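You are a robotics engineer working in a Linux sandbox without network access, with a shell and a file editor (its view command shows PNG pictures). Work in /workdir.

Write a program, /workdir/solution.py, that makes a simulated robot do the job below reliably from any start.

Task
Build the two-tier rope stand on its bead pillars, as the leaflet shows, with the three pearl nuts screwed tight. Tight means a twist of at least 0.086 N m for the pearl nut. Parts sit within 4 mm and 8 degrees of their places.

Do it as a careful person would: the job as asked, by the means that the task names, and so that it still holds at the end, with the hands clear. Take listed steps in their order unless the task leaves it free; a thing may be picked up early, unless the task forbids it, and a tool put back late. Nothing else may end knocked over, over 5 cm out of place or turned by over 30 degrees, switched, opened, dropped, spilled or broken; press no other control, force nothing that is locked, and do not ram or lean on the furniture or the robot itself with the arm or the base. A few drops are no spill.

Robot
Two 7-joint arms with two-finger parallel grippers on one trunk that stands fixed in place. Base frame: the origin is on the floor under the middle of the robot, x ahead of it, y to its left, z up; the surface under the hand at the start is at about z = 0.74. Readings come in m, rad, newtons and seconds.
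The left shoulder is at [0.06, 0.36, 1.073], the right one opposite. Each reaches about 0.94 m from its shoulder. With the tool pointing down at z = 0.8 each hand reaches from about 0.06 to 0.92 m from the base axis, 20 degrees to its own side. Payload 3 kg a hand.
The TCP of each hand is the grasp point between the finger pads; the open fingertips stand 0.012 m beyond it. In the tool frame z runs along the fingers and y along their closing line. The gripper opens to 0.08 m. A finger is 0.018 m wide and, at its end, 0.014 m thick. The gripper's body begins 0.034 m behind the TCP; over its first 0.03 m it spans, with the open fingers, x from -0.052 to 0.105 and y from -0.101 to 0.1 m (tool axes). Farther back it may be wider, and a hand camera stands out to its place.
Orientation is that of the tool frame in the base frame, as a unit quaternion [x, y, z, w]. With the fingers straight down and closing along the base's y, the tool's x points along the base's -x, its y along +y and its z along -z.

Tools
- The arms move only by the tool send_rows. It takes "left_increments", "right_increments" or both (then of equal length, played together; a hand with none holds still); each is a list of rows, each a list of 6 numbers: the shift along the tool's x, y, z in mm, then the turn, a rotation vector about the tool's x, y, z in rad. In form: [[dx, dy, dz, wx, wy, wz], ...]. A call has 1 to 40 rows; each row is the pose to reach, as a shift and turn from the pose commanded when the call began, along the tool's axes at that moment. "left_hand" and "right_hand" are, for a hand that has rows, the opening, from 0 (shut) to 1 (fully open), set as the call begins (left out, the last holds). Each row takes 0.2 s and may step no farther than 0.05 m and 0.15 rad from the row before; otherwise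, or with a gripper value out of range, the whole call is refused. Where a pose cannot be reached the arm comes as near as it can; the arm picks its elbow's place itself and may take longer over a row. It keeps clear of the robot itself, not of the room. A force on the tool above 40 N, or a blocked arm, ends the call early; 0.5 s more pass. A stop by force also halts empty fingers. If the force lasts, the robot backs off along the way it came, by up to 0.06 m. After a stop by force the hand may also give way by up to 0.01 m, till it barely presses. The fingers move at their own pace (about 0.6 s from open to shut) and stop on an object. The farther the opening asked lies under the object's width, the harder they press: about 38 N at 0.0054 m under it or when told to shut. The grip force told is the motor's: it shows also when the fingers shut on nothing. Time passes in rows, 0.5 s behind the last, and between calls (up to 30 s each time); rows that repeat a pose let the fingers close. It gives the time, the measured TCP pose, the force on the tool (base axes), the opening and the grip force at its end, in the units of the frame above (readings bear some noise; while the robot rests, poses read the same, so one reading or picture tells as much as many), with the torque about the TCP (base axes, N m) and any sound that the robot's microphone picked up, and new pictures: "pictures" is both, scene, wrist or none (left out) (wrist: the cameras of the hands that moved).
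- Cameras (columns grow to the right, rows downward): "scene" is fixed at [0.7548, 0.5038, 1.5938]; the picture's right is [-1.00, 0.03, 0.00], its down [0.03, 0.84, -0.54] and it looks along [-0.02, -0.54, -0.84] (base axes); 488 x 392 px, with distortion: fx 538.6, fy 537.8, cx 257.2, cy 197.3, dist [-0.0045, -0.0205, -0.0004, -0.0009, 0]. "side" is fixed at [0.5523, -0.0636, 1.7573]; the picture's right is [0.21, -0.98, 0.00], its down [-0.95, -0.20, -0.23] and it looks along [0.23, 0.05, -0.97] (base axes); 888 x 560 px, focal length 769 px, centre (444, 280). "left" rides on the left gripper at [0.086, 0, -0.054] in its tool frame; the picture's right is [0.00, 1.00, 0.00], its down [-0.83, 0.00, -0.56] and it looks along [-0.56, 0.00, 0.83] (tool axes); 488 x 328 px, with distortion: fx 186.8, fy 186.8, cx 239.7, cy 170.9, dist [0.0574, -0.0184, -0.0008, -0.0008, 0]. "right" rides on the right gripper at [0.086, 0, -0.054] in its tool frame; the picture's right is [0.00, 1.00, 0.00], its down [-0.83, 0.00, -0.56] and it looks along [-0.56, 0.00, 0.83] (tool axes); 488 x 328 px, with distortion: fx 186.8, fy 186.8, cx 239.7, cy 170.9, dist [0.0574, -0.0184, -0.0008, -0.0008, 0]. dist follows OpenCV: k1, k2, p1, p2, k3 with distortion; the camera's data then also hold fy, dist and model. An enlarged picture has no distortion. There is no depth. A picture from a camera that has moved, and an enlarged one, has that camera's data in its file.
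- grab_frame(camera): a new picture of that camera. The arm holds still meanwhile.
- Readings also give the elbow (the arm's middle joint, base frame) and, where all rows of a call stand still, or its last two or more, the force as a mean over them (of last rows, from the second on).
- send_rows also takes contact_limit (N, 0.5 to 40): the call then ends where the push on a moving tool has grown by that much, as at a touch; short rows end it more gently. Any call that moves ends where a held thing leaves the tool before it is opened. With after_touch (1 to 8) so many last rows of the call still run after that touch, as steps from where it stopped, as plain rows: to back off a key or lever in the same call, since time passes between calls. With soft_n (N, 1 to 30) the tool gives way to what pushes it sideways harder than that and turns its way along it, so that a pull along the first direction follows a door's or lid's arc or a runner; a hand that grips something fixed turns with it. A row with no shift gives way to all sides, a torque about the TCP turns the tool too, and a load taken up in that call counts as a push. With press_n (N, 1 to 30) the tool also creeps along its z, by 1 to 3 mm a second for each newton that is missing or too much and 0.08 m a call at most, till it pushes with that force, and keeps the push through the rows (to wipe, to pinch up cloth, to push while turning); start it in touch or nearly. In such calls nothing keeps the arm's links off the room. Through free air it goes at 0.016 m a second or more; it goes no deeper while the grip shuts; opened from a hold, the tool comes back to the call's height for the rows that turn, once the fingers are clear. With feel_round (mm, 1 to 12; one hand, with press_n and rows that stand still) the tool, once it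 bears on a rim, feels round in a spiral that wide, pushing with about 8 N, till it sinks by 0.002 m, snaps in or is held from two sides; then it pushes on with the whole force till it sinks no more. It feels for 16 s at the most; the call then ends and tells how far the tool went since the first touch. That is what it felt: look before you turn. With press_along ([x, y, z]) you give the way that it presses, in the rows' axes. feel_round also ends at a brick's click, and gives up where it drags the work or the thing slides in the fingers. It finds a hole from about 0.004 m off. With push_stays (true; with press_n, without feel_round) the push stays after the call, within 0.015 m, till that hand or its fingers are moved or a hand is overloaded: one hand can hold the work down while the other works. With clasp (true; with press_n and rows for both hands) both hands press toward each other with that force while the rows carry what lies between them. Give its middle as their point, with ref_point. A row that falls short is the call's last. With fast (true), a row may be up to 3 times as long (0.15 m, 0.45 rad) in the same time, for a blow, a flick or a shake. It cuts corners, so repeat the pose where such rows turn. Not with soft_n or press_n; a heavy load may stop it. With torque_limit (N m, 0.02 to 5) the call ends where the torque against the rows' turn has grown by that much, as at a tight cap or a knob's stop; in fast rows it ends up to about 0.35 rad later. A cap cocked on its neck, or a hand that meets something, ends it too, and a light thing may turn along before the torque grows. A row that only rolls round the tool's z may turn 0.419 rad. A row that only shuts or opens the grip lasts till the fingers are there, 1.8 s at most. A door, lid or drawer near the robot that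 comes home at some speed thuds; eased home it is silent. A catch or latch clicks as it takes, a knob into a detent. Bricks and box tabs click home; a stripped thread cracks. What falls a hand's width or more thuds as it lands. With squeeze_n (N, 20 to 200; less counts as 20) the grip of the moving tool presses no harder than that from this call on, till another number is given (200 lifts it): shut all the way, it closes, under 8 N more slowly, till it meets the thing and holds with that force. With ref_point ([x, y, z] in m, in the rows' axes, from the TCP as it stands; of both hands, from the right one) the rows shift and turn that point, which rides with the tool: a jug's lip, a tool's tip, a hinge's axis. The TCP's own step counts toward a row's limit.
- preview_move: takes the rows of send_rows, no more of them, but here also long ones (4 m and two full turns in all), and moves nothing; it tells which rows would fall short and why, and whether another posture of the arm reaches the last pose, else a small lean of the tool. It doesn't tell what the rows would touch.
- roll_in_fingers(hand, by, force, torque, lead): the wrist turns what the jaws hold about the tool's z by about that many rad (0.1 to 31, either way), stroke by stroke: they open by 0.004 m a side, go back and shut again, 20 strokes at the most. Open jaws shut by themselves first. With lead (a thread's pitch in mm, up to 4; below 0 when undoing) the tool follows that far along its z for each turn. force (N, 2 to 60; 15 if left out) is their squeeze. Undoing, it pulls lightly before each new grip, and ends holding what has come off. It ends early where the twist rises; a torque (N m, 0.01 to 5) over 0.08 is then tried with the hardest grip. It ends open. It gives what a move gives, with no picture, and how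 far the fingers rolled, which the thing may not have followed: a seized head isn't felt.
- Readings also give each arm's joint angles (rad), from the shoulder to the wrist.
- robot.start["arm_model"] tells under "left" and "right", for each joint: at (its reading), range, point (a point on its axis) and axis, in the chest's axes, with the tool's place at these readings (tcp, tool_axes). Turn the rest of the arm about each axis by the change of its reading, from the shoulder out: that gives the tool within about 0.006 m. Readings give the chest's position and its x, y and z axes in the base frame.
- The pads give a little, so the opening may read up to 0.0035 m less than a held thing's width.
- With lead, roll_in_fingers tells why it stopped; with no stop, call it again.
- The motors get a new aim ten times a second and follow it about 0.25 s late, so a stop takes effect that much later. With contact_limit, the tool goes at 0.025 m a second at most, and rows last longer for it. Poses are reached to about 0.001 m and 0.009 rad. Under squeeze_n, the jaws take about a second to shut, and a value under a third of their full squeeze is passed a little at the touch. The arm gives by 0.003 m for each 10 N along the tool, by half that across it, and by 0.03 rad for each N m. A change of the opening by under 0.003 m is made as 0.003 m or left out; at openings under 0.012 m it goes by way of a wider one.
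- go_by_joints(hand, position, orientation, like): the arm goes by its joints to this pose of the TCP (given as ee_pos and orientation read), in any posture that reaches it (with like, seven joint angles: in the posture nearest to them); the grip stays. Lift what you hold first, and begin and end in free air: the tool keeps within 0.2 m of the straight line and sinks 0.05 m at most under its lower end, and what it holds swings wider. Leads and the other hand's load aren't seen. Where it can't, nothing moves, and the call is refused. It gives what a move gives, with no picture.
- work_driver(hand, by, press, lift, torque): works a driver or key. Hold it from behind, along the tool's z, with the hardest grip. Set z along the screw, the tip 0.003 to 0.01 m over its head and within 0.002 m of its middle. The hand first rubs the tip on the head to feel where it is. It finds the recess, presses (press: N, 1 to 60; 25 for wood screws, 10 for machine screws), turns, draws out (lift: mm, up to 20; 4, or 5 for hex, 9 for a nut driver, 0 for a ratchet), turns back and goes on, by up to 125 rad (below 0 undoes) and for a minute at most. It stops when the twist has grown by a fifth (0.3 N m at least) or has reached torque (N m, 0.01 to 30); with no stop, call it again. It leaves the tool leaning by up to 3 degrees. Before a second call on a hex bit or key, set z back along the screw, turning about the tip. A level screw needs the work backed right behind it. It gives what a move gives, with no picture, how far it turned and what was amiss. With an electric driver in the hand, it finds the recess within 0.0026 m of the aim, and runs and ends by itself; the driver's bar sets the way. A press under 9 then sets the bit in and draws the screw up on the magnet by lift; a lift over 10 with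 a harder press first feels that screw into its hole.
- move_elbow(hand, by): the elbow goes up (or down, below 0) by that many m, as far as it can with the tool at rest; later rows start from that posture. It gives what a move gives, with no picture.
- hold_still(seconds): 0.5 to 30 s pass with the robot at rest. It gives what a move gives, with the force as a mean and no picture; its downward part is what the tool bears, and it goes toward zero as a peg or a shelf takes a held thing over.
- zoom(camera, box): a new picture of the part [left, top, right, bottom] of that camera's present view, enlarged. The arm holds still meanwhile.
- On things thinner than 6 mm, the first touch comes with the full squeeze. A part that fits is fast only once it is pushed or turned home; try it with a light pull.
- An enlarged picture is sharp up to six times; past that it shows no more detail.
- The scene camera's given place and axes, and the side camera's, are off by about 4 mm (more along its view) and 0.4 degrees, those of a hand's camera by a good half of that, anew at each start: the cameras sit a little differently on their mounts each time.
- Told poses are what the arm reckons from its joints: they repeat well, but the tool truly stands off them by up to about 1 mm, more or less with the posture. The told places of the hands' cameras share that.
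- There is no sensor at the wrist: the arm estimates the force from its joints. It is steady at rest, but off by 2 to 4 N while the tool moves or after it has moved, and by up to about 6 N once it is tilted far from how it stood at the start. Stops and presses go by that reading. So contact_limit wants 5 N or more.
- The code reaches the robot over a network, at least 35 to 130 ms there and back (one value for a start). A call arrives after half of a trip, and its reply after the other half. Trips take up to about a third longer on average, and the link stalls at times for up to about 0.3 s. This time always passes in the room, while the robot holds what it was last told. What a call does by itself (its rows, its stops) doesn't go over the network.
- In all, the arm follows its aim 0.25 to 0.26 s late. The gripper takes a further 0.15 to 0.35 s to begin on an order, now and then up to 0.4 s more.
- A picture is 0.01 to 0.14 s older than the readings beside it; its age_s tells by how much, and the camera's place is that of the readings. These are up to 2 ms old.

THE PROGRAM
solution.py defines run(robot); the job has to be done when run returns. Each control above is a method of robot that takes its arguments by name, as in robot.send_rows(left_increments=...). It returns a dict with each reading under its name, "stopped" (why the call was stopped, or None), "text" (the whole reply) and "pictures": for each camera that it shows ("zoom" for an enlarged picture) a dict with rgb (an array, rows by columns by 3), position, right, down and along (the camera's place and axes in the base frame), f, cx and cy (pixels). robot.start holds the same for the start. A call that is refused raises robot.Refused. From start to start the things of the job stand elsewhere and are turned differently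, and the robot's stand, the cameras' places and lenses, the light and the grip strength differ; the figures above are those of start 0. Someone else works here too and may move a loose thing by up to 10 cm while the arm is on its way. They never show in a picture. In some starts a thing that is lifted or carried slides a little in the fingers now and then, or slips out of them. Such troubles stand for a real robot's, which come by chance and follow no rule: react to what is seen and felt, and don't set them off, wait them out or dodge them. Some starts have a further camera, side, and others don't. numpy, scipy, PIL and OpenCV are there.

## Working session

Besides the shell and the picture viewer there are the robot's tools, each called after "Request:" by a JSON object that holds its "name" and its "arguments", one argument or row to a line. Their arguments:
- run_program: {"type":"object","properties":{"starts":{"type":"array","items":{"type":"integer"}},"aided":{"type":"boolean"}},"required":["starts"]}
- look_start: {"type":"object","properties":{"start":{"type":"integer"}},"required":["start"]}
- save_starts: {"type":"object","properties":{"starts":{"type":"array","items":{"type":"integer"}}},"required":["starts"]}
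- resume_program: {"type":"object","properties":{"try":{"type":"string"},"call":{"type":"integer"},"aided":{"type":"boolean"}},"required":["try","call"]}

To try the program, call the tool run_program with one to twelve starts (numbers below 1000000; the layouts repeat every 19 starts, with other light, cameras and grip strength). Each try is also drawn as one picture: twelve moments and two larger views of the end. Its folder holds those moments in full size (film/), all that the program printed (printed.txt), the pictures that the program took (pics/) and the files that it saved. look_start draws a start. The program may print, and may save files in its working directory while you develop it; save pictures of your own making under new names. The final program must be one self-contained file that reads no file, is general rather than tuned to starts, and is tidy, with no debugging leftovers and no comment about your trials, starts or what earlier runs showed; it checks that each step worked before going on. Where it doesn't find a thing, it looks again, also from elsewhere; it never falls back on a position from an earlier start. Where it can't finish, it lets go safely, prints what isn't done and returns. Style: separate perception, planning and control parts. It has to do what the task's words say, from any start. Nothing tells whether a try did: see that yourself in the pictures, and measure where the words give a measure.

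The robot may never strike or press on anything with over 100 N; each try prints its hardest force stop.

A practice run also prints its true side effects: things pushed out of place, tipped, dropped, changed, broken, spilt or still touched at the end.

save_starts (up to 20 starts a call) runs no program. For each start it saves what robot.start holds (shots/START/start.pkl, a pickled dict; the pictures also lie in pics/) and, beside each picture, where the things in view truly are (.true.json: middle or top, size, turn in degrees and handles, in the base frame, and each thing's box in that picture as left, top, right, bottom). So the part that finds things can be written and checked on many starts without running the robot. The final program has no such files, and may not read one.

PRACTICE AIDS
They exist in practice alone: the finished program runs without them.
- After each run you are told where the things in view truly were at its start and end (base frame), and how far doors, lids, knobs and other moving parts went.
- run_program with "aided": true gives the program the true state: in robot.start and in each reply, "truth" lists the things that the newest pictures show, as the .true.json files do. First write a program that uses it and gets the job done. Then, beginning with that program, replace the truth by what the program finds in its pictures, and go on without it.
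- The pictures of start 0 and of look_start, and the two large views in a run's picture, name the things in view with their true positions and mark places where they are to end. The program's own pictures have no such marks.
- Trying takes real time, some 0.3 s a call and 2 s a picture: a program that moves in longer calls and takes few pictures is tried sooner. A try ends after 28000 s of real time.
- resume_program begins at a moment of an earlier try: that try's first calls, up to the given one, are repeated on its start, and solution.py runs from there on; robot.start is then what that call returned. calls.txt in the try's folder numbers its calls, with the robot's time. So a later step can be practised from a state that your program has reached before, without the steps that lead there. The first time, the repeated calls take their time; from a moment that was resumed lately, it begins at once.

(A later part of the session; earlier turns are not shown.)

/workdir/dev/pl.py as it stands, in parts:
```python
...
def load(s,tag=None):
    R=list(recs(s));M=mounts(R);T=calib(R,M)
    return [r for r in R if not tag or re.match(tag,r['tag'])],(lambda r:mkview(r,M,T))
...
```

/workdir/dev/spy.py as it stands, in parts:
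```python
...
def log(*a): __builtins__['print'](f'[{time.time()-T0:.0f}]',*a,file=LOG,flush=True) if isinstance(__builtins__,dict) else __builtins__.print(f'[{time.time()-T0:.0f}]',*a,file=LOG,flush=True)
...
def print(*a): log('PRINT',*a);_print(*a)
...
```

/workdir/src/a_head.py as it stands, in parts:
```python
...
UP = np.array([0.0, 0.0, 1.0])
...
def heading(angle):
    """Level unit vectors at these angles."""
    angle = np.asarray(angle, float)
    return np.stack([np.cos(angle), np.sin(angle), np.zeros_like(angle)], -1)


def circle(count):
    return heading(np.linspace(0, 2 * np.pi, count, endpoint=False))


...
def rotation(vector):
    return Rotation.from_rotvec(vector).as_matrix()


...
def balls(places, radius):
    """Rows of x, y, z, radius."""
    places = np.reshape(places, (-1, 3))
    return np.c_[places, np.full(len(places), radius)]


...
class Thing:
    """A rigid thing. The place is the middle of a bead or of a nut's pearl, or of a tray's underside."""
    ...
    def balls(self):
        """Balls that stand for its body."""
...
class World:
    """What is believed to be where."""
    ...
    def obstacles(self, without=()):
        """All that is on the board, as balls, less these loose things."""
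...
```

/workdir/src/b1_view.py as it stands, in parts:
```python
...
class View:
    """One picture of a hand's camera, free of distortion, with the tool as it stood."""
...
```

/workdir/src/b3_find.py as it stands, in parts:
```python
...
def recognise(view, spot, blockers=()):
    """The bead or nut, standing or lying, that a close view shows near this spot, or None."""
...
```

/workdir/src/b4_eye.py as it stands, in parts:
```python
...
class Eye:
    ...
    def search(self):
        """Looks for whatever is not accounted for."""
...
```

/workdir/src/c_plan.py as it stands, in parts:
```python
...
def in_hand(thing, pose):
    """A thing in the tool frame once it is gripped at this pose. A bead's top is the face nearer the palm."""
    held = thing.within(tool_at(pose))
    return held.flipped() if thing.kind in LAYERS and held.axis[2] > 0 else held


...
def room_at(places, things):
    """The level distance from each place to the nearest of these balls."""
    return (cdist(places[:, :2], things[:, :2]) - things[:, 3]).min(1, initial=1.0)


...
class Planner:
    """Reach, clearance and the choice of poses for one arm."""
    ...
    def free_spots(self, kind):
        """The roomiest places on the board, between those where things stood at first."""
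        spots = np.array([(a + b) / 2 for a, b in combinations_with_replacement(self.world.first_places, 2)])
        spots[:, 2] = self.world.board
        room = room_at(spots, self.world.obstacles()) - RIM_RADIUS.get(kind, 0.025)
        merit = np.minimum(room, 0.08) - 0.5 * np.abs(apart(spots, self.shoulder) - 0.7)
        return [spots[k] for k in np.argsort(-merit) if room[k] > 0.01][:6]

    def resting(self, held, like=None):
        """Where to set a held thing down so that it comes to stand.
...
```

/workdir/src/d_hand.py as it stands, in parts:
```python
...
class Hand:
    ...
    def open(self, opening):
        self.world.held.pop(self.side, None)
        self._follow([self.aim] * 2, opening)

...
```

```bash
cd /workdir && sed 's/q \[[^]]*\]//' runs/031_start152/log.txt | awk '/> 220 pick_up/{on=1} on' | head -22 | cut -c1-200; echo; sed 's/q \[[^]]*\]//' runs/031_start158/log.txt | awk '/> 269 pick_up/{on=1} on' | head -22 | cut -c1-200; sed -n '/^def round_spots/,$p' src/b3_find.py; grep -n "^def " src/b3_find.py src/b2_shapes.py src/b1_view.py
```

```text
[936] > 220 pick_up right pearl [ 0.7429 -0.0639  0.7757] tilt 90 [  0.7457  -0.0668   0.7832 135.      -0.       0.    ]
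[952]    221 422.9 r [0.7412, -0.067, 0.8772] w 0.036 0.0 f [0.1, 0.2, 0.6] tz 0.25  {'right_hand': 0.45} 
[954]    222 425.4 r [0.7459, -0.0666, 0.833] w 0.036 0.0 f [-0.2, -0.4, 0.6] tz 0.23  {'right_hand': 0.45} 
[957]     ~ 225 fit_part pearl [ 0.7435 -0.0644  0.7748] tilt 90 share 0.58 ERR [ 0.5 -0.4  0.8] tilt 90/90
[959]     ~ 226 recognise [ 0.7128 -0.1311  0.7554] blue [ 0.7188 -0.1307  0.7655] tilt 64 ERR [0.8 0.3 1.5] tilt 64/59
[960]    227 428.9 r [0.7468, -0.0677, 0.8176] w 0.036 0.0 f [-0.7, 1.7, 0.7] tz 0.03  {} 
[961]    228 430.9 r [0.7464, -0.0669, 0.7822] w 0.036 0.1 f [-0.8, -0.2, 1.7] tz 0.08  {'contact_limit': 6.0} 
[963]    229 432.2 r [0.746, -0.0675, 0.7822] w 0.0306 24.0 f [-0.3, 0.0, 1.3] tz 0.11  {'squeeze_n': 25.0, 'right_hand': 0.0} 
[964]    230 433.2 r [0.7465, -0.0681, 0.8066] w 0.0306 23.9 f [0.1, 0.9, 1.3] tz 0.25  {} 
[964] > 230 set_down right
[965] PRINT Setback: there is no place to set the pearl bead down.
[965] > 230 get_clear
[968]    231 435.9 r [0.7462, -0.068, 0.9347] w 0.0306 23.4 f [-1.2, -0.6, 0.3] tz 0.25  {} 
[968] > 231 survey
[968] > 231 set_down right
[968] PRINT Setback: there is no place to set the pearl bead down.
[968] > 231 get_clear
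[968] > 231 survey
[968] > 231 set_down right
[968] PRINT Setback: there is no place to set the pearl bead down.
[968] > 231 get_clear
[968] > 231 survey

[1004] > 269 pick_up left pearl [0.6901 0.0328 0.7752] tilt 77 [  0.692    0.0272   0.7835 -96.      12.     -20.    ]
[1022]    270 464.6 l [0.7106, 0.0358, 0.8286] w 0.0357 0.0 f [0.3, -1.1, 2.0] tz -0.09  {'left_hand': 0.45} 
[1025]     ~ 273 fit_part pearl [0.6897 0.0328 0.775 ] tilt 77 share 0.66 ERR [-0.3 -1.2  0. ] tilt 77/76
[1027]     ~ 274 recognise [ 0.4842 -0.1347  0.7647] pearl [ 0.4831 -0.1348  0.7657] tilt 90 ERR [-186.9  -59.8  -32.3] tilt 90/0
[1029]    275 468.8 l [0.7042, 0.0323, 0.8152] w 0.0357 0.0 f [-1.4, 0.4, 0.9] tz 0.12  {} 
[1031]    276 470.8 l [0.6911, 0.0267, 0.7838] w 0.0357 0.1 f [-0.4, 0.4, 1.0] tz 0.2  {'contact_limit': 6.0} 
[1034]    277 472.1 l [0.6912, 0.0267, 0.7838] w 0.0302 19.5 f [-0.4, 0.4, 1.0] tz 0.2  {'squeeze_n': 25.0, 'left_hand': 0.0} 
[1035]    278 473.1 l [0.6919, 0.0273, 0.8083] w 0.0302 19.8 f [0.3, 1.1, -0.9] tz 0.1  {} 
[1035] > 278 set_down left
[1035] PRINT Setback: there is no place to set the pearl bead down.
[1035] > 278 get_clear
[1039]    279 475.9 l [0.6918, 0.0267, 0.9348] w 0.0302 20.4 f [0.7, -1.2, 1.0] tz -0.12  {} 
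[1039] > 279 survey
[1039] > 279 set_down left
[1039] PRINT Setback: there is no place to set the pearl bead down.
[1039] > 279 get_clear
[1039] > 279 survey
[1039] > 279 set_down left
[1039] PRINT Setback: there is no place to set the pearl bead down.
[1039] > 279 get_clear
[1039] > 279 survey
[1039] > 279 set_down left
def round_spots(view, world, blockers=()):
    """Places over the board or a tray where something of a bead's size and roundness shows, the clearest first."""
    pixels = np.mgrid[4:view.size[0] - 4:1.5, 4:view.size[1] - 4:1.5].reshape(2, -1).T
    places = []
    for level in {world.board} | {middle[2] for middle, _ in world.floors()}:
        over = view.on_level(pixels, level + BEAD_RADIUS)
        places.append(over[world.level_under(over) == level])
    places = np.concatenate(places)
    places = places[np.linalg.norm(places - view.camera.place, axis=1) < SIGHT]
    places = places[view.sees(places, blockers)]
    sight = unit(places - view.camera.place)
    aside = unit(np.cross(sight, view.camera.turn[:, 1]))
    around = circle(20)[:, :2] @ np.stack([aside, np.cross(sight, aside)], 1)
    merit = np.zeros(len(places))
    for radius in (BEAD_RADIUS, BALL_RADIUS + 0.0005):
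        ring = view.project(places[:, None] + radius * around)
        normals = 1j * (np.roll(ring, 1, 1) - np.roll(ring, -1, 1)) @ [1, 1j]
        normals /= np.abs(normals)
        found = view.look_up(view.soft_edges(1.4) * view.free[..., None], ring)
        for match in (found[..., 0] / normals ** 2, found[..., 1] / normals):
            merit = np.maximum(merit, match.real.mean(1))
    spots = []
    while merit.max(initial=0) > 0.42:
        best = merit.argmax()
        hues = [view.look_up(view.hue, view.project(places[best] + radius * around[best])) for radius in (0.007, 0.021)]
        if np.linalg.norm(np.subtract(*np.median(hues, 1))) > 0.04:  # a shadow has the hue of what is around it
            spots.append(places[best])
        merit[view.off_ray(places[best], places) < 0.02] = 0
    return spots


def best_fit(fits):
    """The first of these fits, unless a later and freer one is clearly better."""
    return reduce(lambda best, other: other if other[1] > best[1] + 0.07 else best, fits)


def fit_part(view, guess, freedom, blockers=()):
    """Like `fit` for a bead or nut; the share counts less if little of it is in view."""
    part, share = fit(guess, freedom, lambda moved: [part_outline(view, moved).visible(blockers)])
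    shown = len(part_outline(view, part).visible(blockers).points)
    return part, share * min(shown / 50, 1.0) * (is_blue(view, part.place) == (part.kind == "blue"))


def lying_guesses(kind, spot):
    """The ways in which a part may lie at a round spot, which of a nut may be its pearl or its collar."""
    ways, offsets = (circle(12), (0.0, 0.018)) if kind == "nut" else (circle(12)[:6], (0.0,))
    for way, offset in product(ways, offsets):
        yield Thing(kind, spot + offset * way, np.c_[-UP, np.cross(UP, way), way])


def recognise(view, spot, blockers=()):
    """The bead or nut, standing or lying, that a close view shows near this spot, or None."""
    sight = unit(spot - view.camera.place)
    slide = np.r_[0.008 * sight, 0, 0, 0]
    kinds = ["blue"] if is_blue(view, spot) else ["pearl", "nut"]

    def fitted(guess):
        spin = 0.0 if guess.stands else (0.25, 0.04 if guess.kind == "nut" else 0.25, 0.0)
        return fit_part(view, guess, np.r_[freedoms(0.0025, spin, guess.turn), [slide]], blockers)

    def best_of(guesses):
        return max(map(fitted, guesses), key=lambda found: found[1])

    found = best_of(Thing(kind, spot + sight / sight[2] * (STANDING[kind] - BEAD_RADIUS)) for kind in kinds)
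    if found[1] < 0.75:
        found = best_fit([found, best_of(guess for kind in kinds for guess in lying_guesses(kind, spot))])
    part, share = found
    if part.kind != "nut" and part.axis[2] < 0:
        part = part.flipped()
    return part if share > 0.56 else None


def blue_rings(view, count=3):
    """The clearest ellipses of thin blue in a view, each as the matrix of its cone of rays."""
    random = np.random.default_rng(0)
    blue = (view.blueness > BLUE).astype(np.uint8) & view.free
    depth = cv2.distanceTransform(blue, cv2.DIST_L2, 5)
    ridge = np.argwhere((depth > 0) & (depth > cv2.dilate(depth, np.ones((5, 5))) - 0.5))[:, ::-1].astype(np.float32)
    for _ in range(count):
        if len(ridge) < 60:
            return
        best, best_merit = None, 0.3
        for _ in range(4000):
            near = ridge[np.linalg.norm(ridge - random.choice(ridge), axis=1) < random.uniform(80, 400)]
            middle, axes, angle = cv2.fitEllipse(near[random.integers(len(near), size=5)])
            if not (np.isfinite([*middle, *axes, angle]).all() and 30 < min(axes) <= max(axes) < 600):
                continue
            shape = rotation(np.radians(angle) * UP)[:2, :2] * axes / 2
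            on, within, beyond = view.look_up(blue, middle + np.multiply.outer([1, 0.8, 1.2], RING @ shape.T)).mean(1)
            if on - within - beyond > best_merit:
                best, best_merit = (np.array(middle), shape), on - within - beyond
        if best is None:
            return
        to_circle = np.linalg.solve(best[1], np.c_[np.diag(view.focal), view.centre - best[0]])
        yield to_circle.T @ to_circle - np.outer(UP, UP)
        ridge = ridge[np.abs(np.linalg.norm(np.linalg.solve(best[1], (ridge - best[0]).T), axis=0) - 1) > 0.12]


def trays_behind(view, cone, kind):
    """The two poses of a tray whose rim would give this cone of rays."""
    (low, mid, high), axes = np.linalg.eigh(cone)
    for sign in (1, -1):
        normal = unit(axes @ [np.sqrt(mid - low), 0, sign * np.sqrt(high - mid)])
        middle = np.linalg.solve(cone, normal)
        middle *= RIM_RADIUS[kind] * mid / np.sqrt(-low * high) / (normal @ middle)
        if middle[2] > 0:
            normal = -normal
        axis = view.camera.turn @ normal
        turn = Rotation.align_vectors([axis], [UP])[0].as_matrix()
        yield Thing(kind, view.camera.at(middle * np.sign(middle[2])) - RIM_HEIGHT[kind] * axis, turn)


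def fit_rim(view, guess, freedom, blockers=()):
    """Like `fit` for a tray's rim; the share is 0 unless a good part of it is in view."""
    tray, share = fit(guess, freedom, lambda moved: [rim_outline(view, moved).visible(blockers)])
    return tray, share * (len(rim_outline(view, tray).visible(blockers).points) >= 40)


def best_yaw(tray, outline_of):
    """The tray, turned about its axis to where its rods or holes fit best."""
    def merit(turned):
        outline = outline_of(turned)
        return outline.match(outline.pixels, 1.4).sum()
    return max((tray.moved(0.0, angle * tray.axis) for angle in np.arange(-THIRD / 2, THIRD / 2, 0.025)), key=merit)


def rods_outline(view, stand, world, blockers=()):
    """What shows of the rods, or of the nuts on them, if the stand is here."""
    outlines = []
    for rod in range(3):
        bare = STUD_LENGTH if world.top_on else ROD_TOP - FLOOR["large"] - world.beads_on[rod] * BEAD_HEIGHT
        if rod in world.nut_turn:
            outlines.append(nut_outline(view, world.nut_seat(rod).within(world.stand).on(stand)))
        else:
            outlines.append(rod_outline(view, stand, rod, bare))
    return joined(outlines).visible(blockers)


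def fit_stand(views, guess, freedom, world, blockers=()):
    """The stand from its rods and from the uppermost rim, which only the first view is to show."""
    def outlines_of(stand):
        upper = Thing("small", stand.at(PILLAR_TOP * UP)) if world.top_on else stand
        rim = rim_outline(views[0], upper).visible(blockers)
        return [rim] + [rods_outline(view, stand, world, blockers) for view in views]
    return fit(guess, freedom, outlines_of)


def fit_top(view, close, guess, freedom, blockers=()):
    """The small tray from its rim and, in the close view, its holes; two of them have to show."""
    tray, share = fit(guess, freedom, lambda moved: [
        rim_outline(view, moved).visible(blockers), holes_outline(close, moved).visible(blockers)])
    return tray, share * (close.sees(tray.sites(FLOOR["small"]), blockers).sum() >= 2)
src/b3_find.py:11:def locate_camera(views):
src/b3_find.py:18:def is_blue(view, place):
src/b3_find.py:24:def round_spots(view, world, blockers=()):
src/b3_find.py:55:def best_fit(fits):
src/b3_find.py:60:def fit_part(view, guess, freedom, blockers=()):
src/b3_find.py:67:def lying_guesses(kind, spot):
src/b3_find.py:74:def recognise(view, spot, blockers=()):
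src/b3_find.py:96:def blue_rings(view, count=3):
src/b3_find.py:122:def trays_behind(view, cone, kind):
src/b3_find.py:136:def fit_rim(view, guess, freedom, blockers=()):
src/b3_find.py:142:def best_yaw(tray, outline_of):
src/b3_find.py:150:def rods_outline(view, stand, world, blockers=()):
src/b3_find.py:162:def fit_stand(views, guess, freedom, world, blockers=()):
src/b3_find.py:171:def fit_top(view, close, guess, freedom, blockers=()):
src/b2_shapes.py:6:def lathe(profile):
src/b2_shapes.py:30:def joined(outlines):
src/b2_shapes.py:34:def contour(view, cloud, count):
src/b2_shapes.py:47:def line_edge(view, points, tangents, blue=False):
src/b2_shapes.py:52:def outside(outline, cloud):
src/b2_shapes.py:58:def bead_outline(view, bead):
src/b2_shapes.py:68:def nut_outline(view, nut):
src/b2_shapes.py:73:def part_outline(view, part):
src/b2_shapes.py:77:def rim_outline(view, tray):
src/b2_shapes.py:85:def rod_outline(view, stand, rod, bare):
src/b2_shapes.py:96:def holes_outline(view, tray):
src/b2_shapes.py:101:def pads_outline(view, tool):
src/b1_view.py:6:def sample(image, pixels):
src/b1_view.py:11:def gradient(image):
src/b1_view.py:15:def crests(strength, angle):
src/b1_view.py:155:def freedoms(shift, spin=0.0, axes=np.eye(3)):
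src/b1_view.py:161:def fit(guess, freedom, outlines_of):
```

```bash
cd /workdir && cat > dev/t11.py <<'E'
import sys,time
for f in ['src/a_head.py','src/b1_view.py','src/b2_shapes.py','src/b3_find.py','src/b4_eye.py','src/c_plan.py']: exec(compile(open(f).read(),f,'exec'))
np.set_printoptions(precision=4,suppress=True,linewidth=200)
SH={'left':np.array([0.06,0.36,1.073]),'right':np.array([0.06,-0.36,1.073])}
W=World(0.749,Thing('large',np.array([0.696,-0.027,0.749])),False);W.beads_on=[1,1,2]
fp=[[0.8,-0.05],[0.82,-0.265]]+[[x,y] for x in (0.725,0.795,0.865) for y in (0.11,0.18,0.25)]+[[0.685,y] for y in (-0.2,-0.275,-0.35)]
W.first_places=[np.r_[p,0.76] for p in fp]
W.loose=[Thing('small',np.array([0.82,-0.265,0.749]))]+[Thing('nut',np.array([0.685,y,0.772])) for y in (-0.2,-0.275,-0.35)]+[Thing('blue',np.array([*p,0.762])) for p in ([0.865,0.11],[0.865,0.18],[0.865,0.25],[0.7188,-0.1307])]
P={s:Planner(s,SH[s],W) for s in SH}
p=P['right']
print(np.array(p.free_spots('pearl')), room_at(np.array(p.free_spots('pearl')),W.obstacles()))
pose=np.r_[0.746,-0.0675,0.7822,np.radians(135),0,0]
for a in np.arange(0,180,30):
    b=Thing('pearl',np.array([0.7435,-0.0644,0.7748]),rotation(np.pi/2*heading(np.radians(a))))
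    h=in_hand(b,pose);print(a,h.axis,p.resting(h),p.resting(h,like=pose))
E
python3 dev/t11.py; cat src/b2_shapes.py | sed -n 1,76p
```

```text
[[0.725 0.18  0.749]
 [0.725 0.18  0.749]
 [0.725 0.215 0.749]
 [0.725 0.145 0.749]
 [0.76  0.145 0.749]
 [0.76  0.145 0.749]] [0.117  0.117  0.1284 0.0823 0.0915 0.0915]
0 [ 0.7071  0.7071 -0.    ] (inf, None) (inf, None)
30 [ 0.9659  0.2588 -0.    ] (inf, None) (inf, None)
60 [ 0.9659 -0.2588 -0.    ] (inf, None) (inf, None)
90 [ 0.7071 -0.7071 -0.    ] (inf, None) (inf, None)
120 [ 0.2588 -0.9659 -0.    ] (inf, None) (inf, None)
150 [-0.2588 -0.9659 -0.    ] (inf, None) (inf, None)

# ======================================================================================
# Perception: what the parts look like
# ======================================================================================

def lathe(profile):
    """Points on the round body with these (radius, height) rings."""
    return np.concatenate([radius * circle(72) + height * UP for radius, height in profile])


BEAD_SHAPE = lathe((np.sqrt(BEAD_RADIUS ** 2 * (1 - s ** 2) + BEAD_FACE ** 2 * s ** 2), s * BEAD_HEIGHT / 2)
                   for s in np.linspace(-1, 1, 15))
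BALL_SHAPE = lathe((BALL_RADIUS * np.cos(a), BALL_RADIUS * np.sin(a)) for a in np.linspace(-1.5, 1.5, 25))
COLLAR_SHAPE = lathe([(COLLAR_RADIUS, -BALL_HEIGHT), (COLLAR_RADIUS, COLLAR_HEIGHT - BALL_HEIGHT)])
TOP_SHAPE = lathe((RIM_RADIUS["small"] + 0.005, height) for height in (-0.002, RIM_HEIGHT["small"] + 0.004))
TIP_RINGS = [(0.002, 0.0), (ROD_RADIUS, -0.0016)]
BEAD_HOLE_RINGS = [(0.0049, BEAD_HEIGHT / 2), (0.0037, BEAD_HEIGHT / 2 - 0.0012)]
TRAY_HOLE_RINGS = [(0.00505, 0.0), (0.0041, -0.0011)]

# Edges of one fingertip in the tool frame, y counted from the pad.
PAD_EDGES = 0.001 * np.array([
    [(8.46, 1.00, 9.52), (8.46, 13.00, 9.52)],
    [(8.46, 9.56, 7.42), (8.46, 9.58, -4.88)],
    [(8.46, 14.31, 7.42), (8.46, 14.42, -4.88)],
    [(7.46, 8.45, -5.73), (-8.54, 9.19, -5.03)],
    [(-9.54, 8.50, -5.45), (-9.54, 1.50, -5.35)],
])


def joined(outlines):
    return reduce(Outline.__add__, outlines)


def contour(view, cloud, count):
    """The outline of the convex body around these points."""
    pixels = view.project(cloud)
    loop = cv2.convexHull(pixels.astype(np.float32), returnPoints=False)[:, 0]
    loop = np.r_[loop, loop[0]]
    sides = np.diff(pixels[loop] @ [1, 1j])
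    way = np.r_[0, np.cumsum(np.abs(sides))]
    marks = (np.arange(count) + 0.5) / count * way[-1]
    points = np.stack([np.interp(marks, way, cloud[loop, k]) for k in range(3)], 1)
    along = sides[np.searchsorted(way, marks) - 1]
    return Outline(view, points, -1j * along / np.abs(along), np.zeros(count, bool))


def line_edge(view, points, tangents, blue=False):
    along = (view.project(points + 1e-4 * tangents) - view.project(points)) @ [1, 1j] + 1e-12
    return Outline(view, points, -1j * along / np.abs(along), np.full(len(points), blue))


def outside(outline, cloud):
    """The part of an outline that is not in front of or behind the convex body around these points."""
    hull = cv2.convexHull(outline.view.project(cloud).astype(np.float32))
    return outline.only([cv2.pointPolygonTest(hull, pixel, False) < 0 for pixel in outline.pixels.tolist()])


def bead_outline(view, bead):
    """The bead's contour and, if one is turned to the camera, a face with its hole."""
    outline = contour(view, bead.at(BEAD_SHAPE), 72)
    facing = unit(view.camera.place - bead.place) @ bead.axis
    if abs(facing) > 0.35:
        for ring in [(BEAD_FACE, BEAD_HEIGHT / 2)] + BEAD_HOLE_RINGS:
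            outline += contour(view, bead.at(np.sign(facing) * lathe([ring])), 16)
    return outline


def nut_outline(view, nut):
    ball, collar = nut.at(BALL_SHAPE), nut.at(COLLAR_SHAPE)
    return outside(contour(view, ball, 72), collar) + outside(contour(view, collar, 72), ball)


def part_outline(view, part):
    return nut_outline(view, part) if part.kind == "nut" else bead_outline(view, part)
```

```bash
cd /workdir && python3 - <<'E'
import re,glob,numpy as np
for f in sorted(glob.glob('runs/031_*/log.txt')):
    L=open(f).read().split('\n')
    for i,l in enumerate(L):
        m=re.search(r'> \d+ drag (\w+) \[([^\]]*)\] tilt (\d+)',l)
        if not m: continue
        p=np.array(m[2].split(),float);rows=[];res=None
        for k in L[i+1:i+45]:
            r=re.search(r' ([lr]) \[([^\]]*)\] w ([\d.]+) [\d.]+ f \[([^\]]*)\].*(\{.*\})(.*)',k)
            if r and len(rows)<9: rows.append((r[1],np.array(r[2].split(','),float),float(r[3]),r[4],r[5],r[6]))
            q=re.search(r'recognise \[[^\]]*\] '+m[1]+r' \[([^\]]*)\] tilt \d+ ERR .*/(\d+)',k)
            if q: res=(np.round(1000*(np.array(q[1].split(),float)-p)[:2]).tolist(),q[2]);break
        j=next(n for n,r in enumerate(rows) if 'contact' in r[4])
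        a=rows[j];s=f"{f[14:17]} t{m[3]} {a[0]} w{a[2]:.3f} tcp-top {1000*(a[1][2]-p[2]):.1f} {'stop' if 'stopped' in a[5] else 'nostop'} "
        if len(rows)>j+2 and '12.0' in rows[j+2][4]:
            b,c=rows[j+1],rows[j+2];s+=f"press f[{b[3]}] moved {np.round(1000*(c[1]-b[1])).tolist()} f[{c[3]}] {'stop' if 'stopped' in c[5] else ''}"
        print(s,'->',res)
E
```

```text
151 t0 l w0.080 tcp-top 24.2 stop press f[-0.7, 2.3, 4.7] moved [0.0, -39.0, -3.0] f[0.5, 1.0, 1.2]  -> ([-4.0, -16.0], '51')
151 t76 r w0.080 tcp-top 31.6 stop  -> ([-1.0, -2.0], '52')
151 t0 r w0.045 tcp-top 26.5 stop press f[-2.8, -0.7, 4.1] moved [2.0, -12.0, 2.0] f[-3.2, 1.9, 7.0]  -> ([2.0, -1.0], '0')
151 t0 r w0.045 tcp-top 23.9 stop press f[-1.3, 0.4, 5.2] moved [2.0, 12.0, 1.0] f[-2.8, -2.4, 6.7]  -> ([2.0, 6.0], '0')
151 t0 l w0.080 tcp-top 23.3 stop press f[-1.7, 1.1, 4.1] moved [-0.0, 40.0, -1.0] f[0.2, -0.2, -0.2]  -> ([-2.0, 16.0], '52')
151 t0 l w0.080 tcp-top 27.7 stop press f[0.5, -1.1, 4.2] moved [-34.0, 20.0, -1.0] f[3.2, -2.1, -0.6]  -> ([10.0, 16.0], '51')
151 t75 l w0.080 tcp-top 30.9 stop press f[2.5, -1.3, 3.5] moved [-40.0, -0.0, -3.0] f[2.1, 0.1, 1.5]  -> ([-20.0, 7.0], '90')
151 t90 l w0.080 tcp-top 26.8 stop press f[-1.1, -0.3, 3.7] moved [-41.0, 1.0, -2.0] f[2.5, -0.1, 0.0]  -> ([17.0, 36.0], '109')
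152 t0 l w0.080 tcp-top 24.9 stop press f[-2.4, 1.1, 7.3] moved [34.0, 21.0, -3.0] f[-0.6, -0.5, 0.8]  -> ([13.0, 7.0], '52')
152 t83 r w0.000 tcp-top 30.0 stop press f[0.5, 0.2, 4.9] moved [-35.0, -20.0, -2.0] f[0.1, 0.4, 0.8]  -> ([-18.0, -11.0], '90')
153 t0 r w0.045 tcp-top 24.6 stop press f[-4.0, 0.3, 4.5] moved [5.0, -12.0, -0.0] f[-3.3, 3.4, 3.3]  -> ([3.0, -8.0], '0')
153 t0 r w0.080 tcp-top 25.8 stop press f[-2.0, 0.0, 3.8] moved [34.0, -21.0, -2.0] f[-2.6, 1.8, -0.7]  -> ([13.0, -11.0], '52')
153 t82 l w0.080 tcp-top 28.4 stop press f[3.7, -0.3, 3.4] moved [25.0, -9.0, -1.0] f[-1.4, 0.6, 4.1]  -> ([11.0, -4.0], '90')
153 t0 l w0.046 tcp-top 26.2 stop press f[1.3, -0.2, 5.0] moved [-34.0, 21.0, 1.0] f[4.1, 0.8, 6.0]  -> ([-20.0, 8.0], '180')
153 t0 l w0.000 tcp-top 26.3 stop press f[0.8, 0.6, 5.2] moved [-19.0, 18.0, 3.0] f[0.9, 1.0, 10.5]  -> ([-11.0, 9.0], '129')
154 t0 r w0.044 tcp-top 25.8 stop press f[-1.6, -0.6, 2.7] moved [1.0, 13.0, 2.0] f[1.2, -2.9, 5.5]  -> ([1.0, 2.0], '0')
154 t0 r w0.044 tcp-top 25.4 stop press f[-1.2, -0.1, 3.0] moved [5.0, -12.0, 0.0] f[-1.2, 2.9, 3.1]  -> ([5.0, -10.0], '0')
154 t0 r w0.044 tcp-top 26.6 stop press f[-0.3, -1.4, 5.3] moved [34.0, -20.0, -2.0] f[-1.1, 0.0, 1.2]  -> ([13.0, -7.0], '52')
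154 t68 l w0.080 tcp-top 26.5 stop press f[-2.5, 0.2, -0.8] moved [34.0, 20.0, 0.0] f[-2.3, 0.1, 1.5]  -> ([8.0, -2.0], '0')
154 t0 r w0.080 tcp-top 25.3 stop press f[-0.6, -1.5, 4.2] moved [31.0, 27.0, 0.0] f[0.7, 0.1, 2.8]  -> ([29.0, 25.0], '98')
155 t77 l w0.045 tcp-top 32.0 stop press f[1.9, 0.0, 5.3] moved [-32.0, 26.0, -2.0] f[1.3, 1.5, -1.0]  -> ([-11.0, 11.0], '71')
155 t0 r w0.080 tcp-top 24.1 stop press f[-0.8, -0.6, 2.1] moved [0.0, 8.0, 0.0] f[-0.6, 3.2, 0.5] stop -> ([0.0, 3.0], '0')
155 t0 l w0.080 tcp-top 23.6 stop press f[0.0, 2.5, 6.0] moved [-1.0, 41.0, -3.0] f[1.3, 2.5, -0.7]  -> ([-2.0, 23.0], '52')
156 t0 r w0.044 tcp-top 25.0 stop press f[-0.6, -0.5, 4.7] moved [5.0, -13.0, 1.0] f[1.8, 2.4, 5.2]  -> ([-1.0, 1.0], '0')
156 t0 l w0.000 tcp-top 24.3 stop press f[-1.3, -1.8, 5.1] moved [-14.0, -2.0, 0.0] f[2.7, -0.1, 2.6]  -> ([-8.0, -1.0], '0')
156 t0 r w0.080 tcp-top 27.9 stop press f[2.8, 1.9, 2.7] moved [-35.0, 20.0, -2.0] f[2.6, -0.8, -0.4]  -> ([-13.0, 6.0], '51')
156 t0 r w0.080 tcp-top 26.9 stop press f[1.3, -0.4, 4.1] moved [34.0, -21.0, -2.0] f[0.9, 0.1, 0.2]  -> ([12.0, -8.0], '52')
156 t80 l w0.080 tcp-top 26.9 stop press f[-0.2, -1.1, 2.8] moved [22.0, -12.0, -2.0] f[-2.3, 0.2, 0.4]  -> ([10.0, -2.0], '90')
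156 t85 r w0.000 tcp-top 32.6 stop press f[1.4, -1.2, 3.1] moved [-35.0, -21.0, -1.0] f[1.3, 1.2, 0.4]  -> ([-20.0, -7.0], '90')
156 t90 r w0.080 tcp-top 25.9 stop press f[2.0, -0.6, 1.9] moved [-20.0, -17.0, 1.0] f[3.4, -0.3, 4.0]  -> ([-1.0, -11.0], '101')
157 t86 r w0.080 tcp-top 25.8 stop press f[-0.5, -1.4, 2.0] moved [30.0, 26.0, -1.0] f[-0.7, -0.7, 0.4]  -> ([10.0, 19.0], '90')
157 t90 l w0.080 tcp-top 26.7 stop press f[0.1, 0.3, 4.5] moved [24.0, 9.0, 1.0] f[0.8, -1.3, 3.9]  -> ([9.0, -2.0], '101')
157 t0 l w0.080 tcp-top 23.5 stop press f[0.6, -0.5, 4.7] moved [25.0, 14.0, -0.0] f[1.5, 0.1, 3.6] stop -> ([21.0, 10.0], '180')
157 t0 l w0.000 tcp-top 25.5 stop press f[1.4, -0.7, 4.3] moved [-36.0, 21.0, -1.0] f[0.2, 0.3, 3.9]  -> ([-18.0, 9.0], '71')
158 t78 l w0.045 tcp-top 30.0 stop press f[-0.2, -0.1, 4.7] moved [-32.0, 25.0, -2.0] f[0.1, -0.7, 2.1]  -> ([-10.0, 11.0], '71')
158 t0 r w0.000 tcp-top 26.0 stop press f[0.8, 0.1, 3.4] moved [-0.0, -39.0, 0.0] f[0.1, 1.6, 3.6]  -> ([-0.0, -35.0], '0')
```

```bash
cd /workdir && cat dev/data.py; sed -n 150,200p src/b1_view.py
```

```text
import pickle,glob,cv2,numpy as np,sys,re
sys.path.insert(0,'/workdir/dev')
from tile import tile
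np.set_printoptions(precision=4,suppress=True,linewidth=200)
RUNS={int(re.search(r'start(\d+)',d).group(1)):d for d in sorted(glob.glob('/workdir/runs/01[567]_start*'))}
STARTS=sorted(RUNS)
def recs(s,tag=None,zoom=None,cam=None):
    d=RUNS[s] if isinstance(s,int) else s
    with open(d+'/rec.pkl','rb') as f:
        while True:
            try: r=pickle.load(f)
            except EOFError: return
            if tag and not re.match(tag,r['tag']): continue
            if zoom is not None and r['zoom']!=zoom: continue
            if cam and r['cam'] not in cam: continue
            yield r
def pic(r):
    p=dict(r['pic']);p['rgb']=cv2.imdecode(p.pop('png'),1);return p
def bgr(r): return cv2.imdecode(r['pic']['png'],1)[...,::-1].copy()
        best = np.arange(len(merit)), merit.argmax(1)
        between = 0.25 * (after - before)[best] / np.maximum((2 * here - before - after)[best], 1e-6)
        return steps[best[1]] + np.clip(between, -0.25, 0.25), merit[best] ** 2 / (merit[best] ** 2 + 0.06 ** 2)


def freedoms(shift, spin=0.0, axes=np.eye(3)):
    """How far a thing may be off along and about these axes, as rows of a shift and a spin."""
    spread = np.r_[np.broadcast_to(shift, 3), np.broadcast_to(spin, 3)]
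    return (spread[:, None] * np.kron(np.eye(2), axes.T))[spread > 0]


def fit(guess, freedom, outlines_of):
    """Moves a thing within its freedoms till its outlines lie on edges. Gives it and the share that do."""
    random = np.random.default_rng(0)
    count = len(freedom)

    def state(change):
        thing = guess.moved(*np.split(change @ freedom, 2))
        outlines = [outline for outline in outlines_of(thing) if len(outline.points) >= 6]
        return thing, outlines, [outline.motion(thing.place, freedom) for outline in outlines]

    # A shrinking random search finds the right edges among all others.
    change, spread = np.zeros(count), np.eye(count)
    for _ in range(7):
        _, outlines, motions = state(change)
        if not outlines:
            return guess, 0.0
        draws = random.multivariate_normal(np.zeros(count), spread, 700)
        merit = -0.004 * ((change + draws) ** 2).sum(1)
        for outline, motion in zip(outlines, motions):
            moves = np.tensordot(draws, motion, 1)
            merit += outline.match(outline.pixels + moves, 0.3 * moves.std()).mean(1) / len(outlines)
        best = draws[np.argsort(merit)[-14:]]
        change = change + best.mean(0)
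        spread = np.atleast_2d(np.cov(best.T)) + 0.04 * spread

    # Weighted least squares then settles it between the pixels.
    for reach in (4, 3, 2, 2):
        _, outlines, motions = state(change)
        stiffness, pull = np.eye(count), -change
        for outline, motion in zip(outlines, motions):
            offset, clear = outline.offsets(reach)
            across = motion[..., 0] * outline.normals.real + motion[..., 1] * outline.normals.imag
            weight = 40 / len(offset) * clear / (1 + (2.5 * offset / reach) ** 2)
            stiffness += across * weight @ across.T
            pull += across * weight @ offset
        change = change + np.linalg.solve(stiffness, pull)
    thing, outlines, _ = state(change)
    shares = [max(outline.match(outline.pixels, 1.4).mean(), 0.01) for outline in outlines]
    return thing, np.exp(np.mean(np.log(shares))) if shares else 0.0
```

```bash
cd /workdir && cat > dev/t12.py <<'E'
import sys,time,pickle,glob,re,os
for f in ['src/a_head.py','src/b1_view.py','src/b2_shapes.py','src/b3_find.py']: exec(compile(open(f).read(),f,'exec'))
KIND={'pillar bead':'blue','pillar pearl':'pearl','pearl nut':'nut','large rope tray':'large','small rope tray':'small'}
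def collect():
    out=[]
    for d in sorted(glob.glob('runs/02[5-7]_*')+glob.glob('runs/031_*')):
        want={int(m[1]):np.array(m[2].split(),float) for m in re.finditer(r'~ (\d+) recognise \[([^\]]*)\]',open(d+'/log.txt').read())}
        seen={}
        with open(d+'/rec.pkl','rb') as f:
            while True:
                try: r=pickle.load(f)
                except EOFError: break
                if r['n'] not in want or not r['truth']: continue
                spot=want[r['n']];T=[t for t in r['truth'] if t['name'] in KIND]
                c=[t for t in T if KIND[t['name']] in('blue','pearl','nut')]
                t=min(c,key=lambda t:np.linalg.norm(t['centre']-spot)) if c else None
                near=t and np.linalg.norm(t['centre']-spot)<0.016
                cls='none' if not near else 'nut' if KIND[t['name']]=='nut' else 'lie' if 5<t['tilt']<175 else 'stand'
                if cls=='none' and c and np.linalg.norm(t['centre']-spot)<0.03: continue
                key=(cls,tuple(np.round(np.array(t['centre'] if near else spot)/0.01)));seen[key]=seen.get(key,0)+1
                if seen[key]>(3 if cls=='lie' else 1): continue
                bl=[balls(np.array(o['centre']),0.0159) for o in c if o is not t or not near]
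                for o in T:
                    if KIND[o['name']]=='large':
                        W=World(0.749,Thing('large',np.array(o['centre'])-0.052*UP,rotation(np.radians(o['yaw']+90)*UP)),False);bl.append(W.obstacles())
                out.append(dict(d=d,r={k:r[k] for k in('n','pic','png','camera','tool','opening')},spot=spot,t=t if near else None,cls=cls,bl=np.concatenate(bl+[np.zeros((0,4))])))
    return out
if not os.path.exists('tmp/lie.pkl'):
    D=collect();rng=np.random.default_rng(0)
    D=[x for x in D if x['cls']=='lie' or rng.random()<{'stand':0.2,'none':0.3,'nut':0.3}[x['cls']]]
    pickle.dump(D,open('tmp/lie.pkl','wb'))
D=pickle.load(open('tmp/lie.pkl','rb'))
def view_of(r):
    p=dict(r['pic']);p['rgb']=cv2.imdecode(r['png'],1)
    return View(p,Thing('camera',*r['camera']),Thing('tool',*r['tool']),r['opening'])
if __name__=='__main__':
    print(Counter(x['cls'] for x in D))
    if len(sys.argv)>2: exec(open(sys.argv[2]).read())
    for cls in sys.argv[1].split(','):
        R=[];t0=time.time()
        for i,x in enumerate(D):
            if x['cls']!=cls: continue
            p=recognise(view_of(x['r']),x['spot'],x['bl']);t=x['t']
            if p is None or t is None: R.append((i,p is not None,0,0,0,0));continue
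            tt=min(t['tilt'],180-t['tilt']) if cls!='nut' else t['tilt']
            R.append((i,1,np.degrees(p.tilt)-tt,1000*np.linalg.norm(p.place-t['centre']),tt,p.kind!=KIND[t['name']]))
        R=np.array(R,float);F=R[R[:,1]>0]
        print(cls,len(R),'found',len(F),'wrong kind',int(F[:,5].sum()),'tilt err>8:',int((abs(F[:,2])>8).sum()),'>20:',int((abs(F[:,2])>20).sum()),'pos err med/90%',np.percentile(F[:,3],[50,90]).round(1) if len(F) else '','s each %.2f'%((time.time()-t0)/len(R)))
        if cls=='lie': print(' bad',[(int(r[0]),int(r[4]),int(r[2])) for r in F if abs(r[2])>20][:40],'missed',R[R[:,1]==0,0].astype(int).tolist())
E
export OMP_NUM_THREADS=1 OPENBLAS_NUM_THREADS=1; timeout 570 python3 dev/t12.py lie,stand,none
```

```text
Counter({'lie': 106, 'none': 99, 'stand': 86, 'nut': 40})
lie 106 found 99 wrong kind 2 tilt err>8: 42 >20: 33 pos err med/90% [1.5 3.6] s each 0.98
 bad [(70, 55, 27), (106, 51, 30), (108, 51, 25), (203, 51, 27), (204, 52, 26), (205, 52, 34), (206, 52, 36), (207, 52, 28), (213, 52, 23), (214, 52, 36), (216, 52, 37), (219, 52, 26), (230, 52, 33), (231, 59, 24), (232, 27, 55), (233, 59, -59), (237, 52, 30), (241, 51, 32), (250, 52, 26), (254, 52, 37), (255, 30, 38), (273, 32, 43), (279, 52, 23), (281, 52, 26), (285, 52, 30), (287, 52, -52), (291, 51, 34), (292, 51, 30), (293, 51, 36), (294, 52, 33), (295, 52, 31), (299, 21, 63), (325, 32, 44)] missed [107, 202, 212, 218, 243, 249, 286]
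stand 86 found 86 wrong kind 0 tilt err>8: 0 >20: 0 pos err med/90% [1.1 1.7] s each 0.11
none 99 found 3 wrong kind 0 tilt err>8: 0 >20: 0 pos err med/90% [0. 0.] s each 1.24
```

```bash
cd /workdir && cat > tmp/v1.py <<'E'
def lying_guesses(kind, spot):
    if kind=='nut': return [Thing(kind, spot + offset * way, np.c_[-UP, np.cross(UP, way), way]) for way, offset in product(circle(12),(0.0,0.018))]
    return [Thing(kind, spot, rotation(tilt*np.cross(UP,way))) for tilt,ways in ((np.pi/2,circle(12)[:6]),(1.0,circle(10)),(0.5,circle(6))) for way in ways]
E
export OMP_NUM_THREADS=1 OPENBLAS_NUM_THREADS=1; (timeout 570 python3 dev/t12.py lie tmp/v1.py > tmp/o1.txt & timeout 570 python3 dev/t12.py stand,none,nut tmp/v1.py > tmp/o2.txt; wait); cat tmp/o1.txt tmp/o2.txt
```

```text
Counter({'lie': 106, 'none': 99, 'stand': 86, 'nut': 40})
lie 106 found 106 wrong kind 0 tilt err>8: 9 >20: 7 pos err med/90% [1.3 2.9] s each 1.68
 bad [(106, 51, 28), (250, 52, 29), (263, 90, -33), (267, 90, -34), (293, 51, 27), (299, 21, 42), (300, 90, -30)] missed []
Counter({'lie': 106, 'none': 99, 'stand': 86, 'nut': 40})
stand 86 found 86 wrong kind 0 tilt err>8: 0 >20: 0 pos err med/90% [1.1 1.7] s each 0.11
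none 99 found 3 wrong kind 0 tilt err>8: 0 >20: 0 pos err med/90% [0. 0.] s each 1.81
nut 40 found 40 wrong kind 0 tilt err>8: 1 >20: 1 pos err med/90% [3.8 4.9] s each 0.43
```

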